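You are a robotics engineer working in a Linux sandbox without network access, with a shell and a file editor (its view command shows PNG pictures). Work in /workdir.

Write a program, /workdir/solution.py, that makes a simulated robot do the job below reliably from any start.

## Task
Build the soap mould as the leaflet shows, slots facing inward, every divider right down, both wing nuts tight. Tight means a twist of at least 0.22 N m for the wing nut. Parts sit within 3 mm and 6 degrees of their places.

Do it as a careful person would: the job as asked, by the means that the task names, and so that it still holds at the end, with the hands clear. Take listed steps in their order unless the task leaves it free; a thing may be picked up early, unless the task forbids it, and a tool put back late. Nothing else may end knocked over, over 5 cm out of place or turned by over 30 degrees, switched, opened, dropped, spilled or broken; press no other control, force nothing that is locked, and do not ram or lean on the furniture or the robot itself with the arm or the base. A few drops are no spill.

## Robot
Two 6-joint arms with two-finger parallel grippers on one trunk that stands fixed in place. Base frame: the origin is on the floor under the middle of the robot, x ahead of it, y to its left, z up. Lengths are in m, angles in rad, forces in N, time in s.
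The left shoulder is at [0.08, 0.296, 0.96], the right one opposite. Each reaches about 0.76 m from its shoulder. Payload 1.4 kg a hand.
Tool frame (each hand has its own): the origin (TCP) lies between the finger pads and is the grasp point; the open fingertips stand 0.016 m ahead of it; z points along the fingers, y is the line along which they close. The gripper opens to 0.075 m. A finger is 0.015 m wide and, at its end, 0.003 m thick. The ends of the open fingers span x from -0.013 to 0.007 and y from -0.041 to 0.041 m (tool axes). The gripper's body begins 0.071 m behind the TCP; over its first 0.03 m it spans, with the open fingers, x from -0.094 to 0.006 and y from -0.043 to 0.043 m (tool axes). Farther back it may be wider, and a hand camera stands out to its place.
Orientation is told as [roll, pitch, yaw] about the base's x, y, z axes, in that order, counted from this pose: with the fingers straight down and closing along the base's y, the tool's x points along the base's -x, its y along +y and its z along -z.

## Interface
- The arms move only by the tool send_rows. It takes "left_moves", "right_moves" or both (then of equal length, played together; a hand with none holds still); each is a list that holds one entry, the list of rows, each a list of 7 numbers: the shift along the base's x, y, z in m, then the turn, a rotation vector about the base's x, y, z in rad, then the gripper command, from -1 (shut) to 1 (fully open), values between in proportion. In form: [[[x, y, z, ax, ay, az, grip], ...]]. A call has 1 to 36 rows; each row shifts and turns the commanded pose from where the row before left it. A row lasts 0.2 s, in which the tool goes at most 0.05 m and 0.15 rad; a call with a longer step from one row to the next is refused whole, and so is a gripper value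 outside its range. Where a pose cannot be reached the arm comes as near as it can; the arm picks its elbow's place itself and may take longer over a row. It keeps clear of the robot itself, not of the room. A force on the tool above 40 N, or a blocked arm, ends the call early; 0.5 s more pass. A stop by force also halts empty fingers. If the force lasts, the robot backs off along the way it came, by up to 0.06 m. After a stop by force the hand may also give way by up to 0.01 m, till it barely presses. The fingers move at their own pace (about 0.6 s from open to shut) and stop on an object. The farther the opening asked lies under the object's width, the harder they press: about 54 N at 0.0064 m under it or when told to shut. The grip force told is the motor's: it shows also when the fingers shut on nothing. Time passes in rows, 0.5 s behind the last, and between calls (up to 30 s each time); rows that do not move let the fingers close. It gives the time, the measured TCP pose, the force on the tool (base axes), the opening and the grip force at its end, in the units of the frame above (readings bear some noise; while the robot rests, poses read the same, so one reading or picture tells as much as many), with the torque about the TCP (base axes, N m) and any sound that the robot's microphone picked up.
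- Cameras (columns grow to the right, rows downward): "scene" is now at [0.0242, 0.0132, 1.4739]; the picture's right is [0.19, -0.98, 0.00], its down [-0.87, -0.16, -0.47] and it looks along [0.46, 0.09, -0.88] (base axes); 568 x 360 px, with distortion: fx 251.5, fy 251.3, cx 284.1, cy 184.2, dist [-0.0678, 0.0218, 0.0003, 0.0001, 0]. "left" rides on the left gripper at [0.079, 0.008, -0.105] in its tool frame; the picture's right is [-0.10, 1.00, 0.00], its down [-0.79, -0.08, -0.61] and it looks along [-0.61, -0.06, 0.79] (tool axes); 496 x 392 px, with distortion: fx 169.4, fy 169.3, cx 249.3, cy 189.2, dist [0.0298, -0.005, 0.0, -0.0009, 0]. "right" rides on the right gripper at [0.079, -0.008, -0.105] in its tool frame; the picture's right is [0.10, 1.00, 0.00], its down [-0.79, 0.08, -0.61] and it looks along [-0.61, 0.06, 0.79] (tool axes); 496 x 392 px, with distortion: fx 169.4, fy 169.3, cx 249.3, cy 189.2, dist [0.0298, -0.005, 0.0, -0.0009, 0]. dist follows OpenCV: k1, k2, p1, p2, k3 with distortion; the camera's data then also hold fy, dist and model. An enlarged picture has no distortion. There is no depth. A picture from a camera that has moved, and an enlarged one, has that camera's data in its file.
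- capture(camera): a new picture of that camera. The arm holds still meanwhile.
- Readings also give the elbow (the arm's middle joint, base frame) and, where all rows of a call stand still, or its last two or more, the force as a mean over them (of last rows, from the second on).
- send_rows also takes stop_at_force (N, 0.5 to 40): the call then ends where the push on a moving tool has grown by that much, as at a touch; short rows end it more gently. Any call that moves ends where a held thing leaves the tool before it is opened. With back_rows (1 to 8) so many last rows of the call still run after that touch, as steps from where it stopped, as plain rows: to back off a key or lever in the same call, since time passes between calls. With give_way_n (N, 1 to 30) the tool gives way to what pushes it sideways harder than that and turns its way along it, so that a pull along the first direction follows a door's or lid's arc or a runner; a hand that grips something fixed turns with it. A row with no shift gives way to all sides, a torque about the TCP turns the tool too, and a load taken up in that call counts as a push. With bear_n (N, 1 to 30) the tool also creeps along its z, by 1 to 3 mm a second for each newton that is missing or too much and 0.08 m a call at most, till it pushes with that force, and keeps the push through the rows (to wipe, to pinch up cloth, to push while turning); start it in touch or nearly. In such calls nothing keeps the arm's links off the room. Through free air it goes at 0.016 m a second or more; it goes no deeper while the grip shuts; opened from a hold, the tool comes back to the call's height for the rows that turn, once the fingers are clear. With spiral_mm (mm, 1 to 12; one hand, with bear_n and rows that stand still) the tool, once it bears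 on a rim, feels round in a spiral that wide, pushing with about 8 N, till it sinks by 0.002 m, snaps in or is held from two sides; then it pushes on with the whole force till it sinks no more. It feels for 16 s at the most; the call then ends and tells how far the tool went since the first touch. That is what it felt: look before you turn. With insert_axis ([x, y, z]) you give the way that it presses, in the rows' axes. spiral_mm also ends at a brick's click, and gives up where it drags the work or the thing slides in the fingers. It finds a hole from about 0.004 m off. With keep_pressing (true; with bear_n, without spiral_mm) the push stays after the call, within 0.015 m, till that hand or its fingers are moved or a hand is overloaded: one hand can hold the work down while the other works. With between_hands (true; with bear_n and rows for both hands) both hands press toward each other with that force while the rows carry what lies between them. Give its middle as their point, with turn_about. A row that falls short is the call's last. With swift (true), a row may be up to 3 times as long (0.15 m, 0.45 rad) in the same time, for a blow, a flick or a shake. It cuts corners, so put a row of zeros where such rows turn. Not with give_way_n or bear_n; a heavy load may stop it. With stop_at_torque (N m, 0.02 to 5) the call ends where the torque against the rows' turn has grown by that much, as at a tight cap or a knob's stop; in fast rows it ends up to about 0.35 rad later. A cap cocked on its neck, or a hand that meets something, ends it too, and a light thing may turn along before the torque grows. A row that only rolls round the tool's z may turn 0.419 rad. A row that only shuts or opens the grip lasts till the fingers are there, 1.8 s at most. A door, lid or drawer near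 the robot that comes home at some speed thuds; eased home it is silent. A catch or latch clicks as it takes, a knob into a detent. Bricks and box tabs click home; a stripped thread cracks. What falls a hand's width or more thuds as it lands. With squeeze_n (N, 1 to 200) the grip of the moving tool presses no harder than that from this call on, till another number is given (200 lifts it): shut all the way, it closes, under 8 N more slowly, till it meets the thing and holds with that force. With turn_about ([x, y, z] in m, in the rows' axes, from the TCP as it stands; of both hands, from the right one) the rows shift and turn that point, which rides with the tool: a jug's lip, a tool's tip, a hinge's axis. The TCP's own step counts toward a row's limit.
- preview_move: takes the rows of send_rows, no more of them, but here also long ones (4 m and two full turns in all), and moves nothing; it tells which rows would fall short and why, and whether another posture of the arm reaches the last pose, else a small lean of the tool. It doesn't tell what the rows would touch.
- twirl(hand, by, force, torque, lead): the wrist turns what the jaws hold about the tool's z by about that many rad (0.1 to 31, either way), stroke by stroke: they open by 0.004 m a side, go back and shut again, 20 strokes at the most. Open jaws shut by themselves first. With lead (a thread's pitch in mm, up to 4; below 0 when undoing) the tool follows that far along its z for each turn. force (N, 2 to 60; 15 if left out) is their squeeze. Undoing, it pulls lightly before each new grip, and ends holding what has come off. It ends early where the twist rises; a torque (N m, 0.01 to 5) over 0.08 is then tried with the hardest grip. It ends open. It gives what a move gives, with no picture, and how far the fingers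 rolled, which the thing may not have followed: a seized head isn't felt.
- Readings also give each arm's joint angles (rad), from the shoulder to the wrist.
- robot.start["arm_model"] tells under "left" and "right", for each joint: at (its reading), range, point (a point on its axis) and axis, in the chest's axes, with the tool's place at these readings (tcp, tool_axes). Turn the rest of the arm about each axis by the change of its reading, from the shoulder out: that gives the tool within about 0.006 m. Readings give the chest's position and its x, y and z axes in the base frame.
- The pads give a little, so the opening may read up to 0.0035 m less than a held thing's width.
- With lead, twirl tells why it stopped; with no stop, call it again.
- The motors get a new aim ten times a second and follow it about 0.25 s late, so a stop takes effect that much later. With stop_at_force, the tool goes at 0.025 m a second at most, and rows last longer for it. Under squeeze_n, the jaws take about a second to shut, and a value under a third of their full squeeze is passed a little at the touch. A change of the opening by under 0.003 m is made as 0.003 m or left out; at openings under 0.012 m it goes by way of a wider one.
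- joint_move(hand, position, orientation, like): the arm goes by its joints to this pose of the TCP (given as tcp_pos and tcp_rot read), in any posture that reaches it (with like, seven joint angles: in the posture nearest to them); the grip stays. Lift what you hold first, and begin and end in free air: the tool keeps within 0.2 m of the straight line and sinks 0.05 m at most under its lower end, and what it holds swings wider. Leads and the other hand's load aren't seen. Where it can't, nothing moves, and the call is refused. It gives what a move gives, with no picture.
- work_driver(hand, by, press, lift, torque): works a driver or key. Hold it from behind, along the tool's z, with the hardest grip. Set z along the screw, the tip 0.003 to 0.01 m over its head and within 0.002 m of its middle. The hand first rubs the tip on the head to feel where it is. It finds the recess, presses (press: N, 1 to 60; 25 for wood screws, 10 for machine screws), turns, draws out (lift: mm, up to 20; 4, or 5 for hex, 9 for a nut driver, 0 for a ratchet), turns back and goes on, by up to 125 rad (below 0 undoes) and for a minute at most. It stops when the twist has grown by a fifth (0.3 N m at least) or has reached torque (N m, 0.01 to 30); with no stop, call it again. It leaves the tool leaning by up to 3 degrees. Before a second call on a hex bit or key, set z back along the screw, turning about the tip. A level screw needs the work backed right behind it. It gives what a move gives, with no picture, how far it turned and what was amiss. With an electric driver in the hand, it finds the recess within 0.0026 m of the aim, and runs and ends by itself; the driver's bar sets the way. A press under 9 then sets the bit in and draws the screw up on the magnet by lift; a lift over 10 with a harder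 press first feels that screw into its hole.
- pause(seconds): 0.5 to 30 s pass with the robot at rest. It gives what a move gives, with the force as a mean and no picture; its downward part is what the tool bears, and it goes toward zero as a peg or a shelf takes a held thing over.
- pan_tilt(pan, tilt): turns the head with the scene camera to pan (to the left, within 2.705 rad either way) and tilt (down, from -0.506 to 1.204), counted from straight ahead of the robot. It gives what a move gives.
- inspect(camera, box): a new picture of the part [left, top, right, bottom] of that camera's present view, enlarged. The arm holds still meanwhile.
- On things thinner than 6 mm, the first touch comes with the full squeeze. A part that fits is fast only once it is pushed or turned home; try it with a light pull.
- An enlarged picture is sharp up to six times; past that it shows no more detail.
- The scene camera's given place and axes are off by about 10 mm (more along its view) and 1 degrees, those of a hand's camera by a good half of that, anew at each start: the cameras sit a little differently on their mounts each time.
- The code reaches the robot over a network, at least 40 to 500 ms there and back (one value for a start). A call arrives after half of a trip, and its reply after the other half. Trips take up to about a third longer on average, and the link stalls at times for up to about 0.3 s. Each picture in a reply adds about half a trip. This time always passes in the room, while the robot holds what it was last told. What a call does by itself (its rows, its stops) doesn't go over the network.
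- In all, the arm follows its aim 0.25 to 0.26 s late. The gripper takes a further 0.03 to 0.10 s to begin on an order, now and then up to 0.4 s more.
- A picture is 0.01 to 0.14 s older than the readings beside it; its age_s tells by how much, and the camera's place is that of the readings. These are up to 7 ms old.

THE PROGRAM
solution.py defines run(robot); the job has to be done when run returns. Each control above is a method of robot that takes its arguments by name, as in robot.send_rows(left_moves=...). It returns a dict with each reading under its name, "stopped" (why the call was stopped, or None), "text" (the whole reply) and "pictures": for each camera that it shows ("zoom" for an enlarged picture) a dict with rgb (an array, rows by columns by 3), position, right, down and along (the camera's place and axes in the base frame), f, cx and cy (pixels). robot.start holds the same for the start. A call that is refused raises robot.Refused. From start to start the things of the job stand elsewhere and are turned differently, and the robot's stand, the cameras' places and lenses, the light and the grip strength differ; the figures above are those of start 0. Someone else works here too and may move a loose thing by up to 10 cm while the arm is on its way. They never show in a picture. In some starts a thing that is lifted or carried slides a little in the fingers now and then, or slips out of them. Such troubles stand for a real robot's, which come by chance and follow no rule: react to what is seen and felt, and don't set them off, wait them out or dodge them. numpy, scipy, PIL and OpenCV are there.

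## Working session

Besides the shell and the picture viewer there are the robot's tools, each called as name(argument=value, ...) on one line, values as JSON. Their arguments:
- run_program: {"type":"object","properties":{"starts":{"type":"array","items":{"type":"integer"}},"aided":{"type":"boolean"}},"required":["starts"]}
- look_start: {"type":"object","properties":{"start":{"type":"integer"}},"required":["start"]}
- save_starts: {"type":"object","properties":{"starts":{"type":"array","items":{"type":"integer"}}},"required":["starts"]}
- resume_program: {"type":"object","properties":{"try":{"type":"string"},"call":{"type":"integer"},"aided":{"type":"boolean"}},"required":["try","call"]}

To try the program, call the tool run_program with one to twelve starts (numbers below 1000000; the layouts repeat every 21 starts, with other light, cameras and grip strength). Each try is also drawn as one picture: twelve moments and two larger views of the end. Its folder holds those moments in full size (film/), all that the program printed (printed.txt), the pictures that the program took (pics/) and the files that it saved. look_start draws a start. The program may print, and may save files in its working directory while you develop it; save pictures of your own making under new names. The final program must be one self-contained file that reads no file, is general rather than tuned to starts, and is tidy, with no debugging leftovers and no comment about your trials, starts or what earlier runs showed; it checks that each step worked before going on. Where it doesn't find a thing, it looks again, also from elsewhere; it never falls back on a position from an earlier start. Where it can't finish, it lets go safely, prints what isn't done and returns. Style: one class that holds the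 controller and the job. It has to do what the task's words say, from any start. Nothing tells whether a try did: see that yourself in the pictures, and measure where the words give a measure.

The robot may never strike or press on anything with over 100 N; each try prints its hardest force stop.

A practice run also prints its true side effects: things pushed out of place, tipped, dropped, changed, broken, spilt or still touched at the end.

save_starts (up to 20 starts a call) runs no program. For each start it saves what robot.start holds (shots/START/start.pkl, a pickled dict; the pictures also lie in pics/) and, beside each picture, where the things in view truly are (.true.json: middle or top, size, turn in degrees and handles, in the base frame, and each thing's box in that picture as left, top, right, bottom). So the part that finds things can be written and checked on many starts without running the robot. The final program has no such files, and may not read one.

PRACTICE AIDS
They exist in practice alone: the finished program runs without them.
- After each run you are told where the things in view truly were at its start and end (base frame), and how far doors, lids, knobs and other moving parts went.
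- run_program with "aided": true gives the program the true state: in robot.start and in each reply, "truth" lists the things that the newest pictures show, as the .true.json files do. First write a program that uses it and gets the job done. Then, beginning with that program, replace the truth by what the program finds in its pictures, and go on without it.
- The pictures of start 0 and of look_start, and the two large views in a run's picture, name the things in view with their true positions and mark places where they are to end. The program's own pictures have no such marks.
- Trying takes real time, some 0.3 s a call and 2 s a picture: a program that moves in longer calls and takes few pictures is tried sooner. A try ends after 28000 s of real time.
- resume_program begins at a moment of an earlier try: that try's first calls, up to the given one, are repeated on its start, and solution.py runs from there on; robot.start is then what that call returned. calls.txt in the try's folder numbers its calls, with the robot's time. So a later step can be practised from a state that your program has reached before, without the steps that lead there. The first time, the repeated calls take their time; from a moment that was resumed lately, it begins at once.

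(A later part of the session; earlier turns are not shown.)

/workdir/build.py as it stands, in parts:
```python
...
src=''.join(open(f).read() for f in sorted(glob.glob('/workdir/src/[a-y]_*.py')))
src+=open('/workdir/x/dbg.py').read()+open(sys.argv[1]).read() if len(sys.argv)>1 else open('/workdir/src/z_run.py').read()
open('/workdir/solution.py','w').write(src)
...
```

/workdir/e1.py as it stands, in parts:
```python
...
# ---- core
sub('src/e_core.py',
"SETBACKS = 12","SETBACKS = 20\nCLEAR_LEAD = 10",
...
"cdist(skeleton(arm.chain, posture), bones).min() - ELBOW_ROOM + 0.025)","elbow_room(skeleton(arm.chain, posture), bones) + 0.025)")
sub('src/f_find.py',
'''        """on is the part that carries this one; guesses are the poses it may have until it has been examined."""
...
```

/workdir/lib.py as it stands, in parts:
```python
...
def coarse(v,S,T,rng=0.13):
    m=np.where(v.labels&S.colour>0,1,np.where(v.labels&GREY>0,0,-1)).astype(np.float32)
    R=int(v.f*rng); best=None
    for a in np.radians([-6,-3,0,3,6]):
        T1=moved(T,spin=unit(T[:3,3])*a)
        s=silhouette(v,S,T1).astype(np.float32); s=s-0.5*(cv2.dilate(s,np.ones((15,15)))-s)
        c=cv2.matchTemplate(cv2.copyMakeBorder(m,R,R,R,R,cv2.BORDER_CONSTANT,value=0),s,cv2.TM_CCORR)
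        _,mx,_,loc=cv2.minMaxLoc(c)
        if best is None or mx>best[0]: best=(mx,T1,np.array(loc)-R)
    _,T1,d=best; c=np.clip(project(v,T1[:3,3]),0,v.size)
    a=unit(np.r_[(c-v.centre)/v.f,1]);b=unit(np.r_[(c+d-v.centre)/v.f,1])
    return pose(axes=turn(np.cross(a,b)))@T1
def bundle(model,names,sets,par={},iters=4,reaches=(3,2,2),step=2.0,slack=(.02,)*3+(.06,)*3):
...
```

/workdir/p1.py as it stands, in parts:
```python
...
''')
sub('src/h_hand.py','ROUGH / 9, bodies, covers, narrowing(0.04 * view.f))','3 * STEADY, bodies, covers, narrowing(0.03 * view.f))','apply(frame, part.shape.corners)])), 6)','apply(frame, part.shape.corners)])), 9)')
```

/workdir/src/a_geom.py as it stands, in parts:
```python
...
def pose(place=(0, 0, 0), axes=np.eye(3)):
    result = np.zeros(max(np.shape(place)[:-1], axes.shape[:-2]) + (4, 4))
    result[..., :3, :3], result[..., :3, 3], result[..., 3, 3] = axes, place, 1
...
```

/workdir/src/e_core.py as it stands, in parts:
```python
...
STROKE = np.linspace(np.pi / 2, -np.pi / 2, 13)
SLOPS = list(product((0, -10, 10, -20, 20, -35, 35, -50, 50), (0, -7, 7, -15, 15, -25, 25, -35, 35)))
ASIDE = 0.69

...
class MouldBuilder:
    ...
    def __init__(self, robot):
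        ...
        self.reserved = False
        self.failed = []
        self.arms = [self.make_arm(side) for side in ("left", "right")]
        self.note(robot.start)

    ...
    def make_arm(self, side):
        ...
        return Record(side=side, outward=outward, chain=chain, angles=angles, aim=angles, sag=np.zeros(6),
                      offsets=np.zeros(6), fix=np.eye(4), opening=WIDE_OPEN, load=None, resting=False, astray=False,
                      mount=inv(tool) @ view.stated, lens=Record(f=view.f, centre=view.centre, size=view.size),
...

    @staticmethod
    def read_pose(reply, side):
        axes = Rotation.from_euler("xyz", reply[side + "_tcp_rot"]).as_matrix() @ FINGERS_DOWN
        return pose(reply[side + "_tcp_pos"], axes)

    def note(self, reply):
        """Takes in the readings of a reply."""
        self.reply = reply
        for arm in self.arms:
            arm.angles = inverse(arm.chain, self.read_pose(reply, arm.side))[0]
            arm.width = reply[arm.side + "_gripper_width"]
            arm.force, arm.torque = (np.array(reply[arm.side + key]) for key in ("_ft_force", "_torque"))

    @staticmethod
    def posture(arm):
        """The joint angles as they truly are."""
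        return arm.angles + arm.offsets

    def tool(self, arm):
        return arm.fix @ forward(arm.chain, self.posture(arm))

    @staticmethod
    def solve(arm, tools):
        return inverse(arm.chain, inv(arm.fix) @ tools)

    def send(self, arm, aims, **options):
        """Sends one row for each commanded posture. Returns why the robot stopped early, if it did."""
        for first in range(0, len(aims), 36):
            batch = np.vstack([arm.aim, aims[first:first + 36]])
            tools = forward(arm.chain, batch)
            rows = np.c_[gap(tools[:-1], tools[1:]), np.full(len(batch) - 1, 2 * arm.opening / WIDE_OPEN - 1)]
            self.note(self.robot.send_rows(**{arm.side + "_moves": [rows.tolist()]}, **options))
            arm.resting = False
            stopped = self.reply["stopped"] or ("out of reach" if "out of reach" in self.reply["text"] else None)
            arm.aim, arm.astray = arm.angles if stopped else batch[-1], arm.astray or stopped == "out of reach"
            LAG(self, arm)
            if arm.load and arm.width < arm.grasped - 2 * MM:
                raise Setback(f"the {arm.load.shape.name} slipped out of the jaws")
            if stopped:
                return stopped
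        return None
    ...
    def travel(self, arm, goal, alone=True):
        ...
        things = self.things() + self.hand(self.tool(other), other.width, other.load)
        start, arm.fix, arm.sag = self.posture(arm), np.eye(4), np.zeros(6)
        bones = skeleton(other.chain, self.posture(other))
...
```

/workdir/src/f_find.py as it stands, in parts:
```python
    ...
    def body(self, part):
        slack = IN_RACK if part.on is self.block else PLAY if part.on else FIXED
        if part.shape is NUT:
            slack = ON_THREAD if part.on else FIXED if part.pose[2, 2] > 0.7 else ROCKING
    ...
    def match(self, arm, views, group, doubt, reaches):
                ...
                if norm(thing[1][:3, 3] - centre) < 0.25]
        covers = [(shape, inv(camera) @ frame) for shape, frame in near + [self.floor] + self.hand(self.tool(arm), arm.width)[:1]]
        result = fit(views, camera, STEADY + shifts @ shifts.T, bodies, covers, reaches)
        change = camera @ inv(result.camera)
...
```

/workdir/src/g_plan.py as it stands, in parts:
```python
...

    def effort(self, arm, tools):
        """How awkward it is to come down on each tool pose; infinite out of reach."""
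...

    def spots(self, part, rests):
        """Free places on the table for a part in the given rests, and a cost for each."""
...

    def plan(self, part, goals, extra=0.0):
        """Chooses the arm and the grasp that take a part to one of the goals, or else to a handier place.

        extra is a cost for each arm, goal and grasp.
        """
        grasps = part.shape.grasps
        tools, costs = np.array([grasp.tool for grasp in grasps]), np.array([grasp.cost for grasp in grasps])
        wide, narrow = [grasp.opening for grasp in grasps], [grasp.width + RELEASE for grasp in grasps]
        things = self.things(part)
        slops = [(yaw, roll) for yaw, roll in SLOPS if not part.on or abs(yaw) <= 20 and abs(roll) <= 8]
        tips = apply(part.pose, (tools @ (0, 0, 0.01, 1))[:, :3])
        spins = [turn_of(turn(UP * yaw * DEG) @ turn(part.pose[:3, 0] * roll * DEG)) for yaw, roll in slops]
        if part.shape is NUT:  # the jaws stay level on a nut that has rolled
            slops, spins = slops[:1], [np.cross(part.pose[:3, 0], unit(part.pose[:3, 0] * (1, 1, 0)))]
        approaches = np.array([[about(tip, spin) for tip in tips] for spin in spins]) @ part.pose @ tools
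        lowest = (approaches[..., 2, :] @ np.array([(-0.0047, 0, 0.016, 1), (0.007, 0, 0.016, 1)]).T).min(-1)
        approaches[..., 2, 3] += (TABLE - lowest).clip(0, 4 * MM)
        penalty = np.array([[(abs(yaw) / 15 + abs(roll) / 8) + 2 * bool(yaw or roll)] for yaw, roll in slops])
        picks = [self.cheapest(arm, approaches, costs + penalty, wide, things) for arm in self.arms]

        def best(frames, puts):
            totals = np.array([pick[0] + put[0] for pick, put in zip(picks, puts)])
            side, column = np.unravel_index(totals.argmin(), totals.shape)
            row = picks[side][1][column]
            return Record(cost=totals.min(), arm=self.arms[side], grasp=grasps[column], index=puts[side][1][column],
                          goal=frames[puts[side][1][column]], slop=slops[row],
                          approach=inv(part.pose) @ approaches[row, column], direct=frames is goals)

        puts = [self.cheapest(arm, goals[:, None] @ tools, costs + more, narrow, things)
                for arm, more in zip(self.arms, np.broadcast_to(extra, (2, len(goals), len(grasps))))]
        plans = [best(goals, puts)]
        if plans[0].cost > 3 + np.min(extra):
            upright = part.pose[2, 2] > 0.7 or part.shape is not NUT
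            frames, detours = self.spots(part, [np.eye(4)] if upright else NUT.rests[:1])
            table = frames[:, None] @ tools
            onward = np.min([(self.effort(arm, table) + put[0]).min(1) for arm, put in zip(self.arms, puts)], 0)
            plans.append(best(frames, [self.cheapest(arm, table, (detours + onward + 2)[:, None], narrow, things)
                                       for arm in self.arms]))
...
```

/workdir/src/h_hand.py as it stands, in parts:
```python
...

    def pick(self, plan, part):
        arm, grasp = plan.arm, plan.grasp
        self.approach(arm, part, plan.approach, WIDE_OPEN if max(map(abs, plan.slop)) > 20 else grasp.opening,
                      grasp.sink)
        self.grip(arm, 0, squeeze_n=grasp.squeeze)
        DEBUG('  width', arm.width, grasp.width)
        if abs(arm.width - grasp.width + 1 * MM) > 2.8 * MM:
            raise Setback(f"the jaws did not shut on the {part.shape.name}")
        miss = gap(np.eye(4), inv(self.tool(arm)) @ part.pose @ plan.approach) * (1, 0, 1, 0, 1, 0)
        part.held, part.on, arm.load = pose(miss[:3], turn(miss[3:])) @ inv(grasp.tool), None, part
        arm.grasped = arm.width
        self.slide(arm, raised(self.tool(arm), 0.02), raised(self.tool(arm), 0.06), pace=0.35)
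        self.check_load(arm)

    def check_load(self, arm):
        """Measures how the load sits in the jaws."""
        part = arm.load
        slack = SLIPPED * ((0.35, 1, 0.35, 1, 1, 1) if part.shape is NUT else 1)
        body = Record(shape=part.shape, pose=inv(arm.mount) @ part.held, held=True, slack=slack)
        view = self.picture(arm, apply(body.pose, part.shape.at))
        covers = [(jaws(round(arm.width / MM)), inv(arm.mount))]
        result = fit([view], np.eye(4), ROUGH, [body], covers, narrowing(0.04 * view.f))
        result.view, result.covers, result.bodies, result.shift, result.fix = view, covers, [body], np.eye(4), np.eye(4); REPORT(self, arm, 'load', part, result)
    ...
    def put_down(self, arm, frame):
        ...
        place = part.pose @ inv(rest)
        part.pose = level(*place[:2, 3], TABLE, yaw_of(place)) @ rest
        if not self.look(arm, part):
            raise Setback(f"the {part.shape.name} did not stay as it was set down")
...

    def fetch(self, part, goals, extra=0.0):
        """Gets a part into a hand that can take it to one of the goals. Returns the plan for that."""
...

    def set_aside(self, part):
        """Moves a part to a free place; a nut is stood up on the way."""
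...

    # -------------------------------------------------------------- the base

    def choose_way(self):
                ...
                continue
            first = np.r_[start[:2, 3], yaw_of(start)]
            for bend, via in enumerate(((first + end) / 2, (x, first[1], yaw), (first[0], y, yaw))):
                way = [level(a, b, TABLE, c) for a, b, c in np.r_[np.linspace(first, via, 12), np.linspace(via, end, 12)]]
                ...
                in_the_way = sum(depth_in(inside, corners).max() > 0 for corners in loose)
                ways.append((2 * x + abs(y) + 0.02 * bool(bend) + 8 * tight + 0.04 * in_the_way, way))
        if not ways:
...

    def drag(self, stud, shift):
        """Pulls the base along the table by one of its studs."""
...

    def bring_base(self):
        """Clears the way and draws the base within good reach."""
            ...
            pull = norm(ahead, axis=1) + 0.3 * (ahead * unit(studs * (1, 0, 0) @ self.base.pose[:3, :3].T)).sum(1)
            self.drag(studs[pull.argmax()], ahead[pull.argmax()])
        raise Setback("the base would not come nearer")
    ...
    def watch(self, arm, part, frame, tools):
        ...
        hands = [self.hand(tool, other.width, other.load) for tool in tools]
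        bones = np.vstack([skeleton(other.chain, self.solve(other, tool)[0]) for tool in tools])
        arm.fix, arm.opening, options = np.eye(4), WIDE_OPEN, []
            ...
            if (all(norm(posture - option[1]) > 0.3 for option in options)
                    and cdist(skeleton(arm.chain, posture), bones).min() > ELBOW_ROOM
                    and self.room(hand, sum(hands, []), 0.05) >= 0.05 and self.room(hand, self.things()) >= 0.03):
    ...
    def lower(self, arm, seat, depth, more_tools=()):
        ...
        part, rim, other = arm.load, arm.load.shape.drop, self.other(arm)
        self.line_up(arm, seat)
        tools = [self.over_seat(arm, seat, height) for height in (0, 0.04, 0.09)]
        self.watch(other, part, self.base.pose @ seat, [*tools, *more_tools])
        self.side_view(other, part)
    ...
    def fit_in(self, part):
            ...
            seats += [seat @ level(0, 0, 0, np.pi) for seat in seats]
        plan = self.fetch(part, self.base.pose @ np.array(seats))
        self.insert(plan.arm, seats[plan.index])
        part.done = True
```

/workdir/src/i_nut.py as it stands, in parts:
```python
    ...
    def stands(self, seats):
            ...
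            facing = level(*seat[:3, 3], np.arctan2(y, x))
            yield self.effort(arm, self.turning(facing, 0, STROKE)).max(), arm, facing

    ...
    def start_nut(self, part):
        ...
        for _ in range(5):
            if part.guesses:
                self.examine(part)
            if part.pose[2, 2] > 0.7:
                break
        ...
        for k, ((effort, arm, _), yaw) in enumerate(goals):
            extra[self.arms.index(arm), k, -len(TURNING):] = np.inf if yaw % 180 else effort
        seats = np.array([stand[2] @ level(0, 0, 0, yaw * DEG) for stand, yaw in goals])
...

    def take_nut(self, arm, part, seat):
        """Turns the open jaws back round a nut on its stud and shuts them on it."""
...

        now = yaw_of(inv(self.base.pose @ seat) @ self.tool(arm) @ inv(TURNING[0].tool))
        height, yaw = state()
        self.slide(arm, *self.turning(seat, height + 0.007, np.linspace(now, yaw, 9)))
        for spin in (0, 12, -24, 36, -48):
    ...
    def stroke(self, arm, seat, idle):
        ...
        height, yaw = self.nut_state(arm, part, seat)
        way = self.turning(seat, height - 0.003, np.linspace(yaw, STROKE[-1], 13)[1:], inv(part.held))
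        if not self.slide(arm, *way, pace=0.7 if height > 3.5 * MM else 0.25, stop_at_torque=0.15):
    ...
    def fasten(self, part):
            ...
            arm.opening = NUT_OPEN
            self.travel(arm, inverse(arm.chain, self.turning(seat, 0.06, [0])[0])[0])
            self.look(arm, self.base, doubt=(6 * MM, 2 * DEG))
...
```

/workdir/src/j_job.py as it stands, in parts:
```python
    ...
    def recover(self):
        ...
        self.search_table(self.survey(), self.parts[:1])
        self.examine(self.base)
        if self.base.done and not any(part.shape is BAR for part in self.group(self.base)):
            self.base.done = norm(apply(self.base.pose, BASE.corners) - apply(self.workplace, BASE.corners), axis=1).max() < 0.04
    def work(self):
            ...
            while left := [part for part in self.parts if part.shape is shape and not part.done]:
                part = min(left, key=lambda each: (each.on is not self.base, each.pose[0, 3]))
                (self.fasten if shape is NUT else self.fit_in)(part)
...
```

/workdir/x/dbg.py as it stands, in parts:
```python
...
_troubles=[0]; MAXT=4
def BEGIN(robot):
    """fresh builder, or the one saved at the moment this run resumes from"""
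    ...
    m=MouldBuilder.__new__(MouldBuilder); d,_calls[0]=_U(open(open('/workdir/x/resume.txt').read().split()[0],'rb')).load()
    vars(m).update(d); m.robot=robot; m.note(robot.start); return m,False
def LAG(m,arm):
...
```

```bash
cd /workdir && cp -r src src_e1 && cat > e2.py <<'EOF'
from ed import *
# ---- constants
sub('src/e_core.py',
"SLOPS = list(product((0, -10, 10, -20, 20, -35, 35, -50, 50), (0, -7, 7, -15, 15, -25, 25, -35, 35)))\n",
"""SLOPS = np.array(list(product((0, -10, 10, -20, 20, -35, 35, -50, 50), (0, -7, 7, -15, 15, -25, 25, -35, 35))))
TIP_ENDS = np.array([(-4.7 * MM, 0, 16 * MM, 1), (7 * MM, 0, 16 * MM, 1)])
IN_THE_AIR = np.array([level(*values) for values in
                       product((0.3, 0.35, 0.4), (-0.1, 0, 0.1), (0.88, 0.92), np.arange(12) * 30 * DEG)])
""",
"offsets=np.zeros(6), fix=np.eye(4), opening","offsets=np.zeros(6), fix=np.eye(4), doubt=STEADY, opening",
"start, arm.fix, arm.sag = self.posture(arm), np.eye(4), np.zeros(6)","start, arm.fix, arm.doubt, arm.sag = self.posture(arm), np.eye(4), STEADY, np.zeros(6)",
"        self.failed = []\n","        self.failed = []\n        self.block_shift = 0.0\n")
sub('src/f_find.py',
"STEADY + shifts @ shifts.T","arm.doubt + shifts @ shifts.T",
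"        covers = [(shape, inv(camera) @ frame) for shape, frame in near + [self.floor] + self.hand(self.tool(arm), arm.width)[:1]]\n",
"""        hands = [self.hand(self.tool(each), each.width)[0] for each in self.arms]
        covers = [(shape, inv(camera) @ frame) for shape, frame in near + hands + [self.floor]]
""",
"        slack = IN_RACK if part.on is self.block else PLAY if part.on else FIXED\n",
"        slack = IN_RACK if part.on is self.block else PLAY if part.on else FIXED if part.held is None else SLIPPED\n")
# ---- planning
between('src/g_plan.py','    def effort(','    def spots(','''    @staticmethod
    def effort(arm, tools, lift=0.06):
        """How awkward it is to come down on each tool pose; infinite out of reach, or flat over the table."""
        room = np.minimum(inverse(arm.chain, tools)[1], inverse(arm.chain, raised(tools, lift))[1])
        possible = (room > 0.04) & ((tools[..., 2, 2] < -0.42) | (tools[..., 2, 3] > TABLE + 0.12))
        return np.where(possible, 0.15 / room.clip(0.04, 0.5) + 3 * (1 + tools[..., 2, 2]), np.inf)

    def cheapest(self, arm, tools, extra, openings, things):
        """In each column of a table of tool poses the best one that is in reach and free: its cost and its row."""
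        table = self.effort(arm, tools) + extra
        openings = np.broadcast_to(openings, table.shape)
        costs, rows = np.full(table.shape[1], np.inf), np.zeros(table.shape[1], int)
        for column in np.argsort(table.min(0)):
            for row in np.argsort(table[:, column])[:4]:
                if table[row, column] < min(costs[column], costs.min() + 8):
                    room = self.room(self.hand(tools[row, column], openings[row, column]), things, 0.015)
                    cost = table[row, column] + 6 * (1 - room / 0.015) ** 2
                    if room > 1.2 * MM and cost < costs[column]:
                        costs[column], rows[column] = cost, row
        return costs, rows

    def ways_in(self, part, grasps):
        """The tool poses from which the jaws shut to the grasps, a column for each, with their costs and openings.

        In all rows but the first the jaws are turned and rolled against the part, which follows them as they shut.
        """
        if part.shape in (NUT, BASE) or part.held is not None:
            most = (0, 0)
        elif part.on or part.shape is BAR:
            most = (10 if part.on else 35, 7)
        else:
            most = (50, 35) if part.pose[2, 2] > 0.7 else (20, 0)
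        slops, length = SLOPS[(np.abs(SLOPS) <= most).all(1)], part.pose[:3, 0]
        spins = [turn_of(turn(UP * yaw) @ turn(length * roll)) for yaw, roll in slops * DEG]
        if part.shape is NUT:  # the jaws stay level on a nut that has rolled
            spins = [np.cross(length, unit(length * (1, 1, 0)))]
        tools = part.pose @ np.array([grasp.tool for grasp in grasps])
        tools = np.array([[about(apply(tool, (0, 0, 0.01)), spin) @ tool for tool in tools] for spin in spins])
        openings = np.add.outer(np.abs(slops).sum(1) * 0.8 * MM, [grasp.opening for grasp in grasps]).clip(0, WIDE_OPEN)
        lowest = (tools[..., 2, :] @ TIP_ENDS.T).min(-1) - np.abs(tools[..., 2, 1]) * (openings / 2 + 3 * MM)
        tools[..., 2, 3] += (TABLE - lowest).clip(0, 4 * MM)
        costs = np.add.outer(np.abs(slops) @ (1 / 15, 1 / 8) + 2 * slops.any(1), [grasp.cost for grasp in grasps])
        for tool in self.failed:
            costs += 4 * (norm((tools - tool)[..., :3, :] * (1, 1, 1, 15), axis=(2, 3)) < 0.45)
        return Record(tools=tools, costs=costs, openings=openings, slops=slops)

''')
between('src/g_plan.py','    def plan(',None,'''    def plan(self, part, goals, extra=0.0):
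        """Chooses the arm and the grasp that take a part to one of the goals, or else to a handier place, if any do.

        extra is a cost for each arm, goal and grasp.
        """
        grasps, things = part.shape.grasps, self.things(part)
        tools, ways = np.array([grasp.tool for grasp in grasps]), self.ways_in(part, grasps)
        narrow = [grasp.width + RELEASE for grasp in grasps]
        holder = [piece for arm in self.arms if arm.load for piece in self.hand(part.pose @ inv(part.held), arm.width)]
        picks = [self.cheapest(arm, ways.tools, ways.costs + (np.inf if arm.load else 0), ways.openings, things + holder)
                 for arm in self.arms]

        def best(frames, puts):
            totals = np.array([pick[0] + put[0] for pick, put in zip(picks, puts)])
            side, column = np.unravel_index(totals.argmin(), totals.shape)
            row, index = picks[side][1][column], puts[side][1][column]
            return Record(cost=totals.min(), arm=self.arms[side], grasp=grasps[column], index=index, goal=frames[index], slop=ways.slops[row],
                          approach=inv(part.pose) @ ways.tools[row, column], opening=ways.openings[row, column],
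                          direct=frames is goals)

        if np.min([pick[0] for pick in picks]) == np.inf:
            return None
        table = goals[:, None] @ tools
        puts = [self.cheapest(arm, table, self.effort(arm, table) + [grasp.cost for grasp in grasps] + more, narrow, things)
                for arm, more in zip(self.arms, np.broadcast_to(extra, (2, len(goals), len(grasps))))]
        plans = [best(goals, puts)]
        if plans[0].cost > 3.5 + np.min(extra) and (part.pose[2, 2] > 0.7 or part.shape is NUT):
            frames, detours = self.spots(part, [np.eye(4)] if part.pose[2, 2] > 0.7 else NUT.rests[:1])
            table = frames[:, None] @ tools
            onward = np.min([(self.effort(arm, table) + put[0]).min(1) for arm, put in zip(self.arms, puts)], 0)
            detours += onward + (6 if part.shape in (SPINE, CROSS) else 2)
            plans.append(best(frames, [self.cheapest(arm, table, detours[:, None], narrow, things) for arm in self.arms]))
        plan = min(plans, key=lambda entry: entry.cost)
        DEBUG('plan', part.shape.name, np.array([p.cost for p in plans]), plan.arm.side, 'slop', plan.slop, 'tip', plan.grasp.tool[:3, 3] * 1e3,
              'tilt', [round(np.arcsin(-(T @ plan.grasp.tool)[2, 0]) / DEG) for T in (part.pose, plan.goal)], 'to', plan.goal[:3, 3] * 1e3, round(yaw_of(plan.goal) / DEG))
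        return plan if plan.cost < np.inf else None
''')
# ---- handling
between('src/h_hand.py','    def pick(','    def check_load(','''    def pick(self, plan, part):
        """Takes a part up from where it lies, or out of the other hand."""
        arm, grasp, other = plan.arm, plan.grasp, self.other(plan.arm)
        self.failed.append(part.pose @ plan.approach)
        self.approach(arm, part, plan.approach, plan.opening, grasp.sink)
        self.grip(arm, 0, squeeze_n=grasp.squeeze)
        DEBUG('  width', arm.width, grasp.width)
        if abs(arm.width - grasp.width + 1 * MM) > 2.8 * MM:
            raise Setback(f"the jaws did not shut on the {part.shape.name}")
        self.failed.pop()
        miss = gap(np.eye(4), inv(self.tool(arm)) @ part.pose @ plan.approach) * (1, 0, 1, 0, 1, 0)
        part.haunt = part.on and (part.on, inv(part.on.pose) @ part.pose)
        part.held, part.on = pose(miss[:3], turn(miss[3:])) @ inv(grasp.tool), None
        arm.load, arm.grasped = part, arm.width
        if other.load:
            other.load = None
            self.release(other, min(other.width + 0.025, WIDE_OPEN))
            self.slide(other, self.tool(other) @ pose(-0.05 * UP), pace=0.3)
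        self.slide(arm, raised(self.tool(arm), 0.02), raised(self.tool(arm), 0.06), pace=0.35)
        self.check_load(arm)

''')
sub('src/h_hand.py',
"        part.pose = level(*place[:2, 3], TABLE, yaw_of(place)) @ rest\n","        part.pose, part.haunt = level(*place[:2, 3], TABLE, yaw_of(place)) @ rest, None\n",
"cdist(skeleton(arm.chain, posture), bones).min() > ELBOW_ROOM","min(elbow_room(skeleton(arm.chain, posture), each) for each in bones) > 0",
"np.vstack([skeleton(other.chain, self.solve(other, tool)[0]) for tool in tools])","[skeleton(other.chain, self.solve(other, tool)[0]) for tool in tools]",
"        self.line_up(arm, seat)\n        tools =","        self.line_up(arm, seat)\n        part.haunt = None if part.shape is NUT else (self.base, seat)\n        tools =",
"0.04 * in_the_way, way))","0.04 * in_the_way + 30 * max(0, stretch - 0.44), way))",
"            first = np.r_[start[:2, 3], yaw_of(start)]\n","""            first, studs = np.r_[start[:2, 3], yaw_of(start)], level(x, y, TABLE, yaw) @ np.array(NUT.seats)
            stretch = cdist(studs[:, :2, 3], [arm.chain.points[0, :2] for arm in self.arms]).min(1).max()
""",
"""        plan = self.fetch(part, self.base.pose @ np.array(seats))
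""","""        while self.block_shift and self.group(part) == [self.block, part]:
            self.move_block(-np.clip(self.block_shift, -0.05, 0.05))
        plan = self.fetch(part, self.base.pose @ np.array(seats))
""")
between('src/h_hand.py','    def fetch(','    def set_aside(','''    def hold_out(self, arm, goals, extra):
        """Holds the load upright in the air. Returns the other hand's plan for taking it from there to a goal."""
        part, other, options = arm.load, self.other(arm), []
        postures, room = inverse(arm.chain, IN_THE_AIR @ inv(part.held))
        for k in np.argsort(-room)[:(room > 0.06).sum()]:
            part.pose = IN_THE_AIR[k]
            if len(options) < 6 and (plan := self.plan(part, goals, extra)):
                taking = inverse(other.chain, part.pose @ plan.approach)[0]
                if elbow_room(skeleton(arm.chain, postures[k]), skeleton(other.chain, taking)) > 0.01:
                    options.append((plan.cost, postures[k], plan))
        if not options:
            raise Setback(f"the {part.shape.name} cannot be handed over")
        _, posture, plan = min(options, key=lambda option: option[0])
        self.travel(arm, posture)
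        self.check_load(arm)
        part.pose = self.tool(arm) @ part.held
        return plan

    def fetch(self, part, goals, extra=0.0):
        """Gets a part into a hand that can take it to one of the goals. Returns the plan for that."""
        for _ in range(8):
            self.make_sure(part)
            fallen = part.pose[2, 2] < 0.7 and part.shape is not NUT
            plan = self.plan(part, IN_THE_AIR) if fallen else self.plan(part, goals, extra)
            if plan:
                self.pick(plan, part)
                if fallen:
                    plan = self.hold_out(plan.arm, goals, extra)
                    self.pick(plan, part)
                if plan.direct:
                    return plan
                self.put_down(plan.arm, plan.goal)
            elif part.on is self.block:
                self.move_block(-0.045 * np.sign(self.nearer_arm(part)[1] @ self.block.pose[:3, 1]))
            elif part.on:
                break
            else:
                self.rake(part)
        raise Setback(f"no grasp takes the {part.shape.name} to its place")

''')
between('src/h_hand.py','    def drag(','    def bring_base(','''    def pull_base(self, stud, shift):
        """Pulls the base along the table by one of its studs."""
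        ways = self.ways_in(self.base, [grasp for grasp in BASE.grasps if grasp.tool[0, 3] * stud[0] > 0])
        arm, done = self.drag(self.base, ways, shift, self.things())
        before, lever = self.base.pose, 1.8 * self.base.pose[:3, :3] @ stud
        spin = np.arctan2(np.cross(lever, done)[2], lever @ (lever + done))
        self.base.pose = about(apply(before, stud), UP * spin, done) @ before
        if not self.look(arm, self.base, doubt=(15 * MM, 6 * DEG)):
            raise Setback("the base is not where it was pulled to")
        DEBUG('  spin', spin / DEG, wrap(yaw_of(self.base.pose) - yaw_of(before)) / DEG)

''')
sub('src/h_hand.py',"self.drag(studs[pull.argmax()], ahead[pull.argmax()])","self.pull_base(studs[pull.argmax()], ahead[pull.argmax()])",
"    # -------------------------------------------------------------- the base\n",
'''    # -------------------------------------------------------------- shifting things along the table

    def drag(self, part, ways, shift, things):
        """Shuts the jaws by one of some ways in, and moves them by up to a shift. Returns the arm and how it moved."""
        options = []
        for arm, share in product(self.arms, (1, 0.6)):
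            extra = self.effort(arm, pose(share * shift) @ ways.tools) + ways.costs + 8 * (1 - share)
            costs, rows = self.cheapest(arm, ways.tools, extra, ways.openings, things)
            options.append((costs.min(), arm, (rows[costs.argmin()], costs.argmin()), share))
        cost, arm, way, share = min(options, key=lambda entry: entry[0])
        if cost == np.inf:
            raise Setback(f"the {part.shape.name} is out of reach")
        self.approach(arm, part, inv(part.pose) @ ways.tools[way], ways.openings[way], 3 * MM * (not ways.openings[way]))
        self.grip(arm, 0, squeeze_n=200)
        if ways.openings[way] and arm.width < 1.5 * MM:
            raise Setback(f"the jaws did not shut on the {part.shape.name}")
        start = self.tool(arm)
        self.slide(arm, moved(start, share * shift + 0.01 * unit(shift) * (part is self.base)), pace=0.25)
        done = (self.tool(arm) - start)[:3, 3] * (1, 1, 0)
        DEBUG('  dragged', part.shape.name, arm.side, shift * 1e3, done * 1e3, arm.force)
        self.let_go(arm, 0.075)
        return arm, done

    def rake(self, part):
        """Pushes a part that no grasp reaches toward the middle of the table, with the tips of the shut jaws."""
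        corners, middle = apply(part.pose, part.shape.corners), apply(part.pose, part.shape.middle)
        blocked = np.any([footprint(apply(frame, shape.corners), 0.02) for shape, frame in self.things(part)], 0)
        wish = unit(np.array([0.38 - middle[0], np.clip(middle[1], -0.3, 0.3) - middle[1], 0]))
        way = min((turn(UP * angle * DEG) @ wish for angle in (0, 25, -25, 50, -50, 75, -75)),
                  key=lambda each: (blocked & footprint(np.vstack([corners, corners + 0.06 * each]))).sum() - 100 * each @ wish)
        rim = ((part.shape.high - part.shape.middle) / np.abs(way @ part.pose[:3, :3]).clip(1e-3)).min()
        outward = unit(self.nearer_arm(part)[1])
        axes = turn(UP * np.arctan2(outward[1], outward[0])) @ np.array(
            [turn([0, -lean * DEG, 0]) @ turn(UP * roll * DEG) @ FINGERS_DOWN
             for lean, roll in product((-25, 0, 15, 30, 40, 50), range(-90, 91, 45))])
        gaps = np.array([[0.012], [0.02], [0.028], [0.036]])
        tools = pose((middle - (rim + gaps) * way)[:, None] - 0.016 * axes[:, :, 2], axes)
        tools[..., 2, 3] += TABLE + 0.6 * (middle[2] - TABLE) - (tools[..., 2, :] @ TIP_ENDS.T).min(-1)
        ways = Record(tools=tools, costs=100 * gaps, openings=np.zeros(tools.shape[:2]))
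        _, done = self.drag(part, ways, 0.08 * way, self.things())
        part.pose = moved(part.pose, done - 0.015 * way)
        part.guesses = look_alikes(part.shape, [part.pose], [0] if part.shape is NUT else np.arange(-45, 46, 15) * DEG)

    def move_block(self, distance):
        """Shifts the block across its slots, by the nearest divider in it. block_shift sums up these distances."""
        group = self.group(self.block)
        part = min(group[1:], key=lambda each: norm(self.nearer_arm(each)[1]))
        self.make_sure(part)
        before = self.block.pose
        arm, done = self.drag(part, self.ways_in(part, part.shape.grasps), distance * before[:3, 1], self.things(part))
        for member in group:
            member.pose = moved(member.pose, done)
        self.block_shift += done @ before[:3, 1]
        self.block_shift *= abs(self.block_shift) > 0.012
        if not self.look(arm, part, doubt=(8 * MM, 5 * DEG)):
            raise Setback("the divider block is not where it was pulled to")

''')
# ---- nuts
sub('src/i_nut.py',
"self.effort(arm, self.turning(facing, 0, STROKE)).max()","self.effort(arm, self.turning(facing, 0, STROKE), 0.02).max()",
"""            if part.guesses:
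                self.examine(part)
""","            self.make_sure(part)\n",
"np.inf if yaw % 180 else effort","effort if yaw % 180 == 90 else np.inf",
"    def take_nut(",'''    def feel_bar(self, arm, seat):
        """Sets the open fingertips on the bar beside a stud. That tells their height better than any picture does."""
        now = yaw_of(inv(self.base.pose @ seat) @ self.tool(arm) @ inv(TURNING[0].tool))
        way = self.turning(seat, 0.008, np.linspace(now, wrap(-yaw_of(seat), np.pi), 9))
        touching = raised(way[-1], -0.0105)
        self.slide(arm, *way)
        self.settle(arm, raised(touching, 0.005))
        self.slide(arm, raised(touching, -0.009), pace=0.1, shiver=0.7)
        DEBUG('  bar felt', dev(inv(touching) @ self.tool(arm)), arm.force)
        arm.fix, arm.doubt = raised(arm.fix, (touching - self.tool(arm))[2, 3]), STEADY / 1000
        self.slide(arm, way[-1], pace=0.4)

    def take_nut(''',
"""        now = yaw_of(inv(self.base.pose @ seat) @ self.tool(arm) @ inv(TURNING[0].tool))
        height, yaw = state()
""","""        if arm.doubt is STEADY:
            self.feel_bar(arm, seat)
        now = yaw_of(inv(self.base.pose @ seat) @ self.tool(arm) @ inv(TURNING[0].tool))
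        height, yaw = state()
""",
"self.turning(seat, height - 0.003, np.linspace(yaw","self.turning(seat, max(height - 0.003, 0.001), np.linspace(yaw",
"self.turning(seat, 0.06, [0])[0])[0])","self.turning(seat, 0.06, STROKE[:1])[0])[0])")
sub('src/j_job.py',"        self.examine(self.base)\n","",
"part = min(left, key=lambda each: (each.on is not self.base, each.pose[0, 3]))",
"part = max(left, key=lambda each: (each.on is self.base, not each.on,\n                                                   norm(self.nearer_arm(each)[1]) * (1 if each.on else -1)))")
EOF
python3 e2.py && python3 build.py x/e9.py && cat t_plan.py st.py t_far.py
```

```text
import sys,time
from st import *
import solution as S
m=load(40,17,547); arm=m.arms[0]
part=[p for p in m.parts if p.shape is BAR and not p.done][0]
print(part.pose, yaw_of(part.pose)/DEG)
for d in ((0,0),(0.004,0.012)):
  part.pose=moved(part.pose,(*d,0))
  things=m.things(part)
  for g in BAR.grasps:
    T=part.pose@g.tool; e=m.effort(arm,T)
    if np.isfinite(e): print((g.tool@(0,0,.016,1))[:3]*1e3,round(np.arcsin(-T[2,0])/DEG),round(g.cost,2),e.round(2),round(m.room(m.hand(T,g.opening),things)*1e3,1))
  seats=m.free_seats(part); seats+=[s@level(0,0,0,np.pi) for s in seats]
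  t=time.time(); m.plan(part,m.base.pose@np.array(seats)); print(time.time()-t)
"""load a saved state offline: m=load(run,start,call)"""
import solution as S, numpy as np
from solution import *
def load(run,start,call):
    m=MouldBuilder.__new__(MouldBuilder); d,_=S._U(open(f'/workdir/runs/{run:03d}_start{start}/state{call}.pkl','rb')).load(); vars(m).update(d); return m
import glob,json,pickle,cv2
def pic(f):
    d=json.load(open(f[:-4]+'.json')); d['rgb']=cv2.imread(f)[...,::-1].copy(); return d
def wides(run,start):
    """list of the wide pictures of a run: (file, side, call)"""
    fs=sorted(glob.glob(f'/workdir/runs/{run:03d}_start{start}/pics/*_left.png')+glob.glob(f'/workdir/runs/{run:03d}_start{start}/pics/*_right.png'),key=lambda f:int(f.split('/')[-1].split('_')[0]))
    fs=[f for f in fs if int(f.split('/')[-1].split('_')[0])>0]
    calls=[int(l.split()[0]) for l in open(f'/workdir/runs/{run:03d}_start{start}/calls.txt') if l.strip().endswith('capture')]
    return [(f,f[:-4].split('_')[-1],c) for f,c in zip(fs[len(fs)-len(calls):],calls)]
NOM={}
def shots_of(m,run,start,c0,c1):
    out=[]
    for f,side,c in wides(run,start):
        if c0<=c<=c1:
            arm=m.arms[side=='right']
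            if side not in NOM:
                s=pickle.load(open('/workdir/shots/0/start.pkl','rb')); NOM[side]=inv(MouldBuilder.read_pose(s,side))@make_view(s['pictures'][side],TABLE_GREEN).stated
            v=make_view(pic(f),arm.table); out.append(Record(arm=arm,angles=inverse(arm.chain,v.stated@inv(NOM[side]))[0],view=v))
    return out
import json,glob,numpy as np
for s in range(20):
    seen={}
    for f in glob.glob(f'shots/{s}/pics/*.true.json'):
        d=json.load(open(f))
        for t in (d if isinstance(d,list) else d.get('things',d.get('truth'))):
            p=t['centre']; seen[(t['name'],round(p[0],2),round(p[1],2))]=(p,t['yaw'])
    out=[]
    for (n,_,_),(p,yaw) in seen.items():
        dy=abs(p[1])-0.296; r=np.hypot(p[0]-0.06,dy); rad=np.degrees(np.arctan2(dy*np.sign(p[1]),p[0]-0.06))
        if n!='leaflet' and (r>0.54 or p[0]<0.27): out.append(f"{n.split()[-1] if 'divider' not in n else n[:5]}({p[0]:.2f},{p[1]:.2f}) r{r:.2f} a{(yaw-rad+90)%180-90:.0f}")
    print(s,len(seen),' '.join(out))
```

```bash
cd /workdir && python3 - <<'EOF'
from ed import *
sub('x/dbg.py',"    vars(m).update(d); m.robot=robot;","    vars(m).update(d); PATCH(m); m.robot=robot;",
"def BEGIN(robot):","""def PATCH(m):
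    for k,v in dict(failed=[],block_shift=0.0).items(): vars(m).setdefault(k,v)
    for p in m.parts: vars(p).setdefault('haunt',None)
    for a in m.arms:
        if not hasattr(a,'doubt') or np.array_equal(a.doubt,STEADY): a.doubt=STEADY
def BEGIN(robot):""")
sub('./st.py',"vars(m).update(d); return m","vars(m).update(d); S.PATCH(m); return m")
EOF
python3 build.py x/e9.py; for r in 039_start10 039_start11 040_start17 040_start19 039_start4 039_start12 039_start14 040_start16 040_start18; do echo == $r; grep -E "^==|^Setback|^  in " runs/$r/printed.txt | cut -c1-130 | tail -12; done
```

```text
== 039_start10
== saved short end call 425 t 665.2
Setback: the long divider is out of reach.
  in build > work > fit_in > fetch > plan call 429 t 671.2
== saved trouble call 429 t 671.2
== saved stock call 458 t 706.8
Setback: the long divider is out of reach.
  in build > work > fit_in > fetch > plan call 461 t 710.1
== saved trouble call 461 t 710.1
== saved stock call 490 t 746.1
Setback: the long divider is out of reach.
  in build > work > fit_in > fetch > plan call 493 t 749.5
== saved trouble call 493 t 749.5
== 039_start11
== saved stock call 523 t 980.1
Setback: the jaws did not get round the clamp bar.
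  in build > work > fit_in > fetch > pick > approach call 532 t 999.6
== saved trouble call 532 t 999.6
== saved stock call 565 t 1050.6
Setback: the jaws did not get round the clamp bar.
  in build > work > fit_in > fetch > pick > approach call 576 t 1074.3
== saved trouble call 576 t 1074.3
== saved stock call 609 t 1125.1
Setback: the jaws did not get round the clamp bar.
  in build > work > fit_in > fetch > pick > approach call 620 t 1148.8
== saved trouble call 620 t 1148.8
== 040_start17
== saved stock call 580 t 1062.4
Setback: the clamp bar is not where it seemed to be.
  in build > work > fit_in > fetch > examine call 586 t 1072.8
== saved trouble call 586 t 1072.8
== saved stock call 619 t 1122.3
Setback: the clamp bar is not where it seemed to be.
  in build > work > fit_in > fetch > examine call 625 t 1132.5
== saved trouble call 625 t 1132.5
== saved stock call 658 t 1181.5
Setback: the clamp bar is not where it seemed to be.
  in build > work > fit_in > fetch > examine call 664 t 1191.7
== saved trouble call 664 t 1191.7
== 040_start19
== saved clamp bar call 543 t 988.9
Setback: the clamp bar slipped out of the jaws.
  in build > work > fit_in > insert > lower > line_up > travel > glide > send call 578 t 1051.9
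== saved trouble call 578 t 1051.9
== saved stock call 611 t 1098.9
Setback: the clamp bar is out of reach.
  in build > work > fit_in > fetch > plan call 614 t 1103.3
== saved trouble call 614 t 1103.3
== saved stock call 647 t 1152.3
Setback: the clamp bar is out of reach.
  in build > work > fit_in > fetch > plan call 650 t 1156.8
== saved trouble call 650 t 1156.8
== 039_start4
== saved clamp bar call 699 t 1235.1
Setback: the jaws did not shut on the wing nut.
  in build > work > fasten > take_nut call 889 t 1756.0
== saved trouble call 889 t 1756.0
== saved stock call 923 t 1807.1
Setback: the jaws did not shut on the wing nut.
  in build > work > fasten > take_nut call 933 t 1832.2
== saved trouble call 933 t 1832.2
== saved stock call 967 t 1883.6
Setback: the jaws did not shut on the wing nut.
  in build > work > fasten > take_nut call 977 t 1907.4
== saved trouble call 977 t 1907.4
== 039_start12
== saved long side call 293 t 466.3
Setback: the short end would not go in.
  in build > work > fit_in > insert > lower call 379 t 624.0
== saved trouble call 379 t 624.0
== saved stock call 421 t 685.8
Setback: the short end would not go in.
  in build > work > fit_in > insert > lower call 506 t 841.1
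== saved trouble call 506 t 841.1
== saved stock call 548 t 906.2
Setback: the short end would not go in.
  in build > work > fit_in > insert > lower call 637 t 1074.3
== saved trouble call 637 t 1074.3
== 039_start14
== saved long side call 322 t 536.6
Setback: the long side is not where it seemed to be.
  in build > work > fit_in > fetch > examine call 329 t 552.6
== saved trouble call 329 t 552.6
== saved stock call 358 t 593.5
Setback: the long side is out of reach.
  in build > work > fit_in > fetch > plan call 361 t 597.5
== saved trouble call 361 t 597.5
== saved stock call 390 t 641.0
Setback: the long side is out of reach.
  in build > work > fit_in > fetch > plan call 393 t 645.2
== saved trouble call 393 t 645.2
== 040_start16
== saved stock call 679 t 1240.5
Setback: the jaws did not shut on the wing nut.
  in build > work > fasten > take_nut call 688 t 1261.2
== saved trouble call 688 t 1261.2
== saved stock call 722 t 1312.0
Setback: the jaws did not shut on the wing nut.
  in build > work > fasten > take_nut call 731 t 1332.2
== saved trouble call 731 t 1332.2
== saved stock call 766 t 1383.8
Setback: the jaws did not shut on the wing nut.
  in build > work > fasten > take_nut call 775 t 1404.2
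== saved trouble call 775 t 1404.2
== 040_start18
== saved stock call 506 t 798.2
Setback: the wing nut is out of reach.
  in build > work > fasten > start_nut > set_aside > fetch > plan call 509 t 803.0
== saved trouble call 509 t 803.0
== saved stock call 542 t 848.3
Setback: the wing nut is out of reach.
  in build > work > fasten > start_nut > set_aside > fetch > plan call 545 t 853.0
== saved trouble call 545 t 853.0
== saved stock call 578 t 899.6
Setback: the wing nut is out of reach.
  in build > work > fasten > start_nut > set_aside > fetch > plan call 581 t 904.2
== saved trouble call 581 t 904.2
```

```bash
cd /workdir && python3 - <<'EOF'
from ed import *
between('x/dbg.py',"    m=MouldBuilder.__new__","def LAG","""    best=None
    for line in open('/workdir/x/resume.txt').read().strip().split('\\n'):
        d,n=_U(open('/workdir/runs/%s_start%s/state%s.pkl'%tuple(line.split()[:3]),'rb')).load()
        e=sum(norm(inverse(a.chain,MouldBuilder.read_pose(robot.start,a.side))[0]-a.angles) for a in d['arms'])
        if best is None or e<best[0]: best=(e,d,n,line.split())
    m=MouldBuilder.__new__(MouldBuilder); _,d,_calls[0],FLAGS[:]=best; print('resumed',FLAGS,best[0])
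    vars(m).update(d); PATCH(m); m.robot=robot; m.note(robot.start); return m,False
FLAGS=[]
""")
sub('x/e9.py',"open('/workdir/x/resume.txt').read()","FLAGS")
EOF
python3 build.py x/e9.py; cat > t_plan.py <<'EOF'
import sys,time
from st import *
import solution as S
class Stop(Exception): pass
def app(self,arm,part,tool,opening,sink=0):
    T=part.pose@tool; print('APPROACH',arm.side,part.shape.name,T[:3,3],'z',T[:3,2],'x',T[:3,0],opening,sink,'tip rel',apply(tool,(0,0,.016))*1e3); raise Stop
MouldBuilder.approach=app
MouldBuilder.make_sure=lambda s,p:None
for run,st,call,shape in ((39,10,425,SPINE),(40,17,547,BAR),(39,11,523,BAR),(40,19,611,BAR),(40,18,578,NUT)):
    m=load(run,st,call); part=[p for p in m.parts if p.shape is shape and not p.done][0]
    print('==',st,part.pose[:3,3],part.pose[2,:3],yaw_of(part.pose)/DEG,'base',m.base.pose[:2,3]); t=time.time()
    try: (m.set_aside if shape is NUT else m.fit_in)(part)
    except Stop: pass
    except Setback as e: print('setback',e)
    print(time.time()-t)
    if st==19:
        plan=m.plan(part,IN_THE_AIR); plan.arm.load=part; part.held=inv(plan.grasp.tool); plan.arm.width=plan.grasp.width
        m.travel=lambda a,q:print('travel',q/DEG); m.check_load=lambda a:None
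        seats=m.free_seats(part); seats+=[s@level(0,0,0,np.pi) for s in seats]; t=time.time()
        m.hold_out(plan.arm,m.base.pose@np.array(seats),0); print(time.time()-t)
EOF
export OMP_NUM_THREADS=1; python3 t_plan.py; grep -E "^==" runs/040_start17/printed.txt runs/039_start11/printed.txt runs/040_start18/printed.txt | cut -c1-100 | grep -E "bar|cross|nut"
```

```text
== 10 [ 0.68 -0.37  0.75] [0. 0. 1.] -95.0 base [ 0.47 -0.06]
APPROACH right cross divider [ 0.58 -0.36  0.8 ] z [ 0.12 -0.01 -0.99] x [-0.09 -1.   -0.  ] 0.0296 0.0 tip rel [-1.    0.73 40.04]
0.22255420684814453
== 17 [0.71 0.19 0.74] [-0.  0.  1.] -105.51738998392587 base [ 0.37 -0.  ]
runs/040_start17/printed.txt:== saved cross divider call 417 t 757.4
runs/040_start17/printed.txt:== saved cross divider call 456 t 834.9
runs/040_start17/printed.txt:== saved cross divider call 497 t 918.6
runs/040_start17/printed.txt:== saved clamp bar call 535 t 988.6
runs/039_start11/printed.txt:== saved cross divider call 385 t 721.6
runs/039_start11/printed.txt:== saved cross divider call 415 t 780.0
runs/039_start11/printed.txt:== saved cross divider call 448 t 845.8
runs/039_start11/printed.txt:== saved clamp bar call 479 t 906.3
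runs/040_start18/printed.txt:== saved cross divider call 340 t 534.4
runs/040_start18/printed.txt:== saved cross divider call 371 t 585.3
runs/040_start18/printed.txt:== saved cross divider call 400 t 633.5
runs/040_start18/printed.txt:== saved clamp bar call 433 t 685.0
runs/040_start18/printed.txt:== saved clamp bar call 467 t 740.2Traceback (most recent call last):
  File "/workdir/t_plan.py", line 12, in <module>
    try: (m.set_aside if shape is NUT else m.fit_in)(part)
         ~~~~~~~~~~~~~~~~~~~~~~~~~~~~~~~~~~~~~~~~~~~^^^^^^
  File "/workdir/solution.py", line 1761, in fit_in
    plan = self.fetch(part, self.base.pose @ np.array(seats))
  File "/workdir/solution.py", line 1504, in fetch
    self.rake(part)
    ~~~~~~~~~^^^^^^
  File "/workdir/solution.py", line 1551, in rake
    tools = pose((middle - (rim + gaps) * way)[:, None] - 0.016 * axes[:, :, 2], axes)
  File "/workdir/solution.py", line 44, in pose
    result[..., :3, :3], result[..., :3, 3], result[..., 3, 3] = axes, place, 1
                         ~~~~~~^^^^^^^^^^^^
ValueError: could not broadcast input array from shape (4,30,3) into shape (30,3)
```

```bash
cd /workdir && python3 - <<'EOF'
from ed import *
sub('a_geom.py',"np.zeros(max(np.shape(place)[:-1], axes.shape[:-2]) + (4, 4))","np.zeros(np.broadcast_shapes(np.shape(place)[:-1], axes.shape[:-2]) + (4, 4))")
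EOF
python3 build.py x/e9.py; export OMP_NUM_THREADS=1; python3 t_plan.py
```

```text
== 10 [ 0.68 -0.37  0.75] [0. 0. 1.] -95.0 base [ 0.47 -0.06]
APPROACH right cross divider [ 0.58 -0.36  0.8 ] z [ 0.12 -0.01 -0.99] x [-0.09 -1.   -0.  ] 0.0296 0.0 tip rel [-1.    0.73 40.04]
0.21625351905822754
== 17 [0.71 0.19 0.74] [-0.  0.  1.] -105.51738998392587 base [ 0.37 -0.  ]
APPROACH left clamp bar [0.73 0.19 0.76] z [ 0.63 -0.11 -0.77] x [-0.16 -0.99 -0.  ] 0.0 0.003 tip rel [-7.85 28.27  4.8 ]
0.176011323928833
== 11 [0.71 0.35 0.76] [ 0.  0. -1.] -107.4657138320633 base [0.47 0.06]
plan clamp bar [inf] left slop [0 0] tip [ 8.87  0.   23.36] tilt [30, -30] to [300.   0. 880.] 60
APPROACH left clamp bar [0.74 0.36 0.76] z [ 0.64  0.05 -0.77] x [-0.08  1.   -0.  ] 0.0 0.003 tip rel [-16.96 -34.06  11.2 ]
0.7571990489959717
== 19 [0.43 0.35 0.76] [ 0.  0. -1.] -24.644008269906323 base [0.37 0.01]
plan clamp bar [inf] left slop [0 0] tip [ 8.87  0.   23.36] tilt [30, -30] to [300.   0. 880.] 60
APPROACH left clamp bar [0.49 0.35 0.76] z [-0. -0. -1.] x [-0.8  0.6 -0. ] 0.0 0.003 tip rel [ 55.61 -22.5   11.2 ]
0.7889173030853271
plan clamp bar [inf] left slop [0 0] tip [ 8.87  0.   23.36] tilt [30, -30] to [300.   0. 880.] 60Traceback (most recent call last):
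  File "/workdir/t_plan.py", line 17, in <module>
    plan=m.plan(part,IN_THE_AIR); plan.arm.load=part; part.held=inv(plan.grasp.tool); plan.arm.width=plan.grasp.width
                                  ^^^^^^^^
AttributeError: 'NoneType' object has no attribute 'arm'
```

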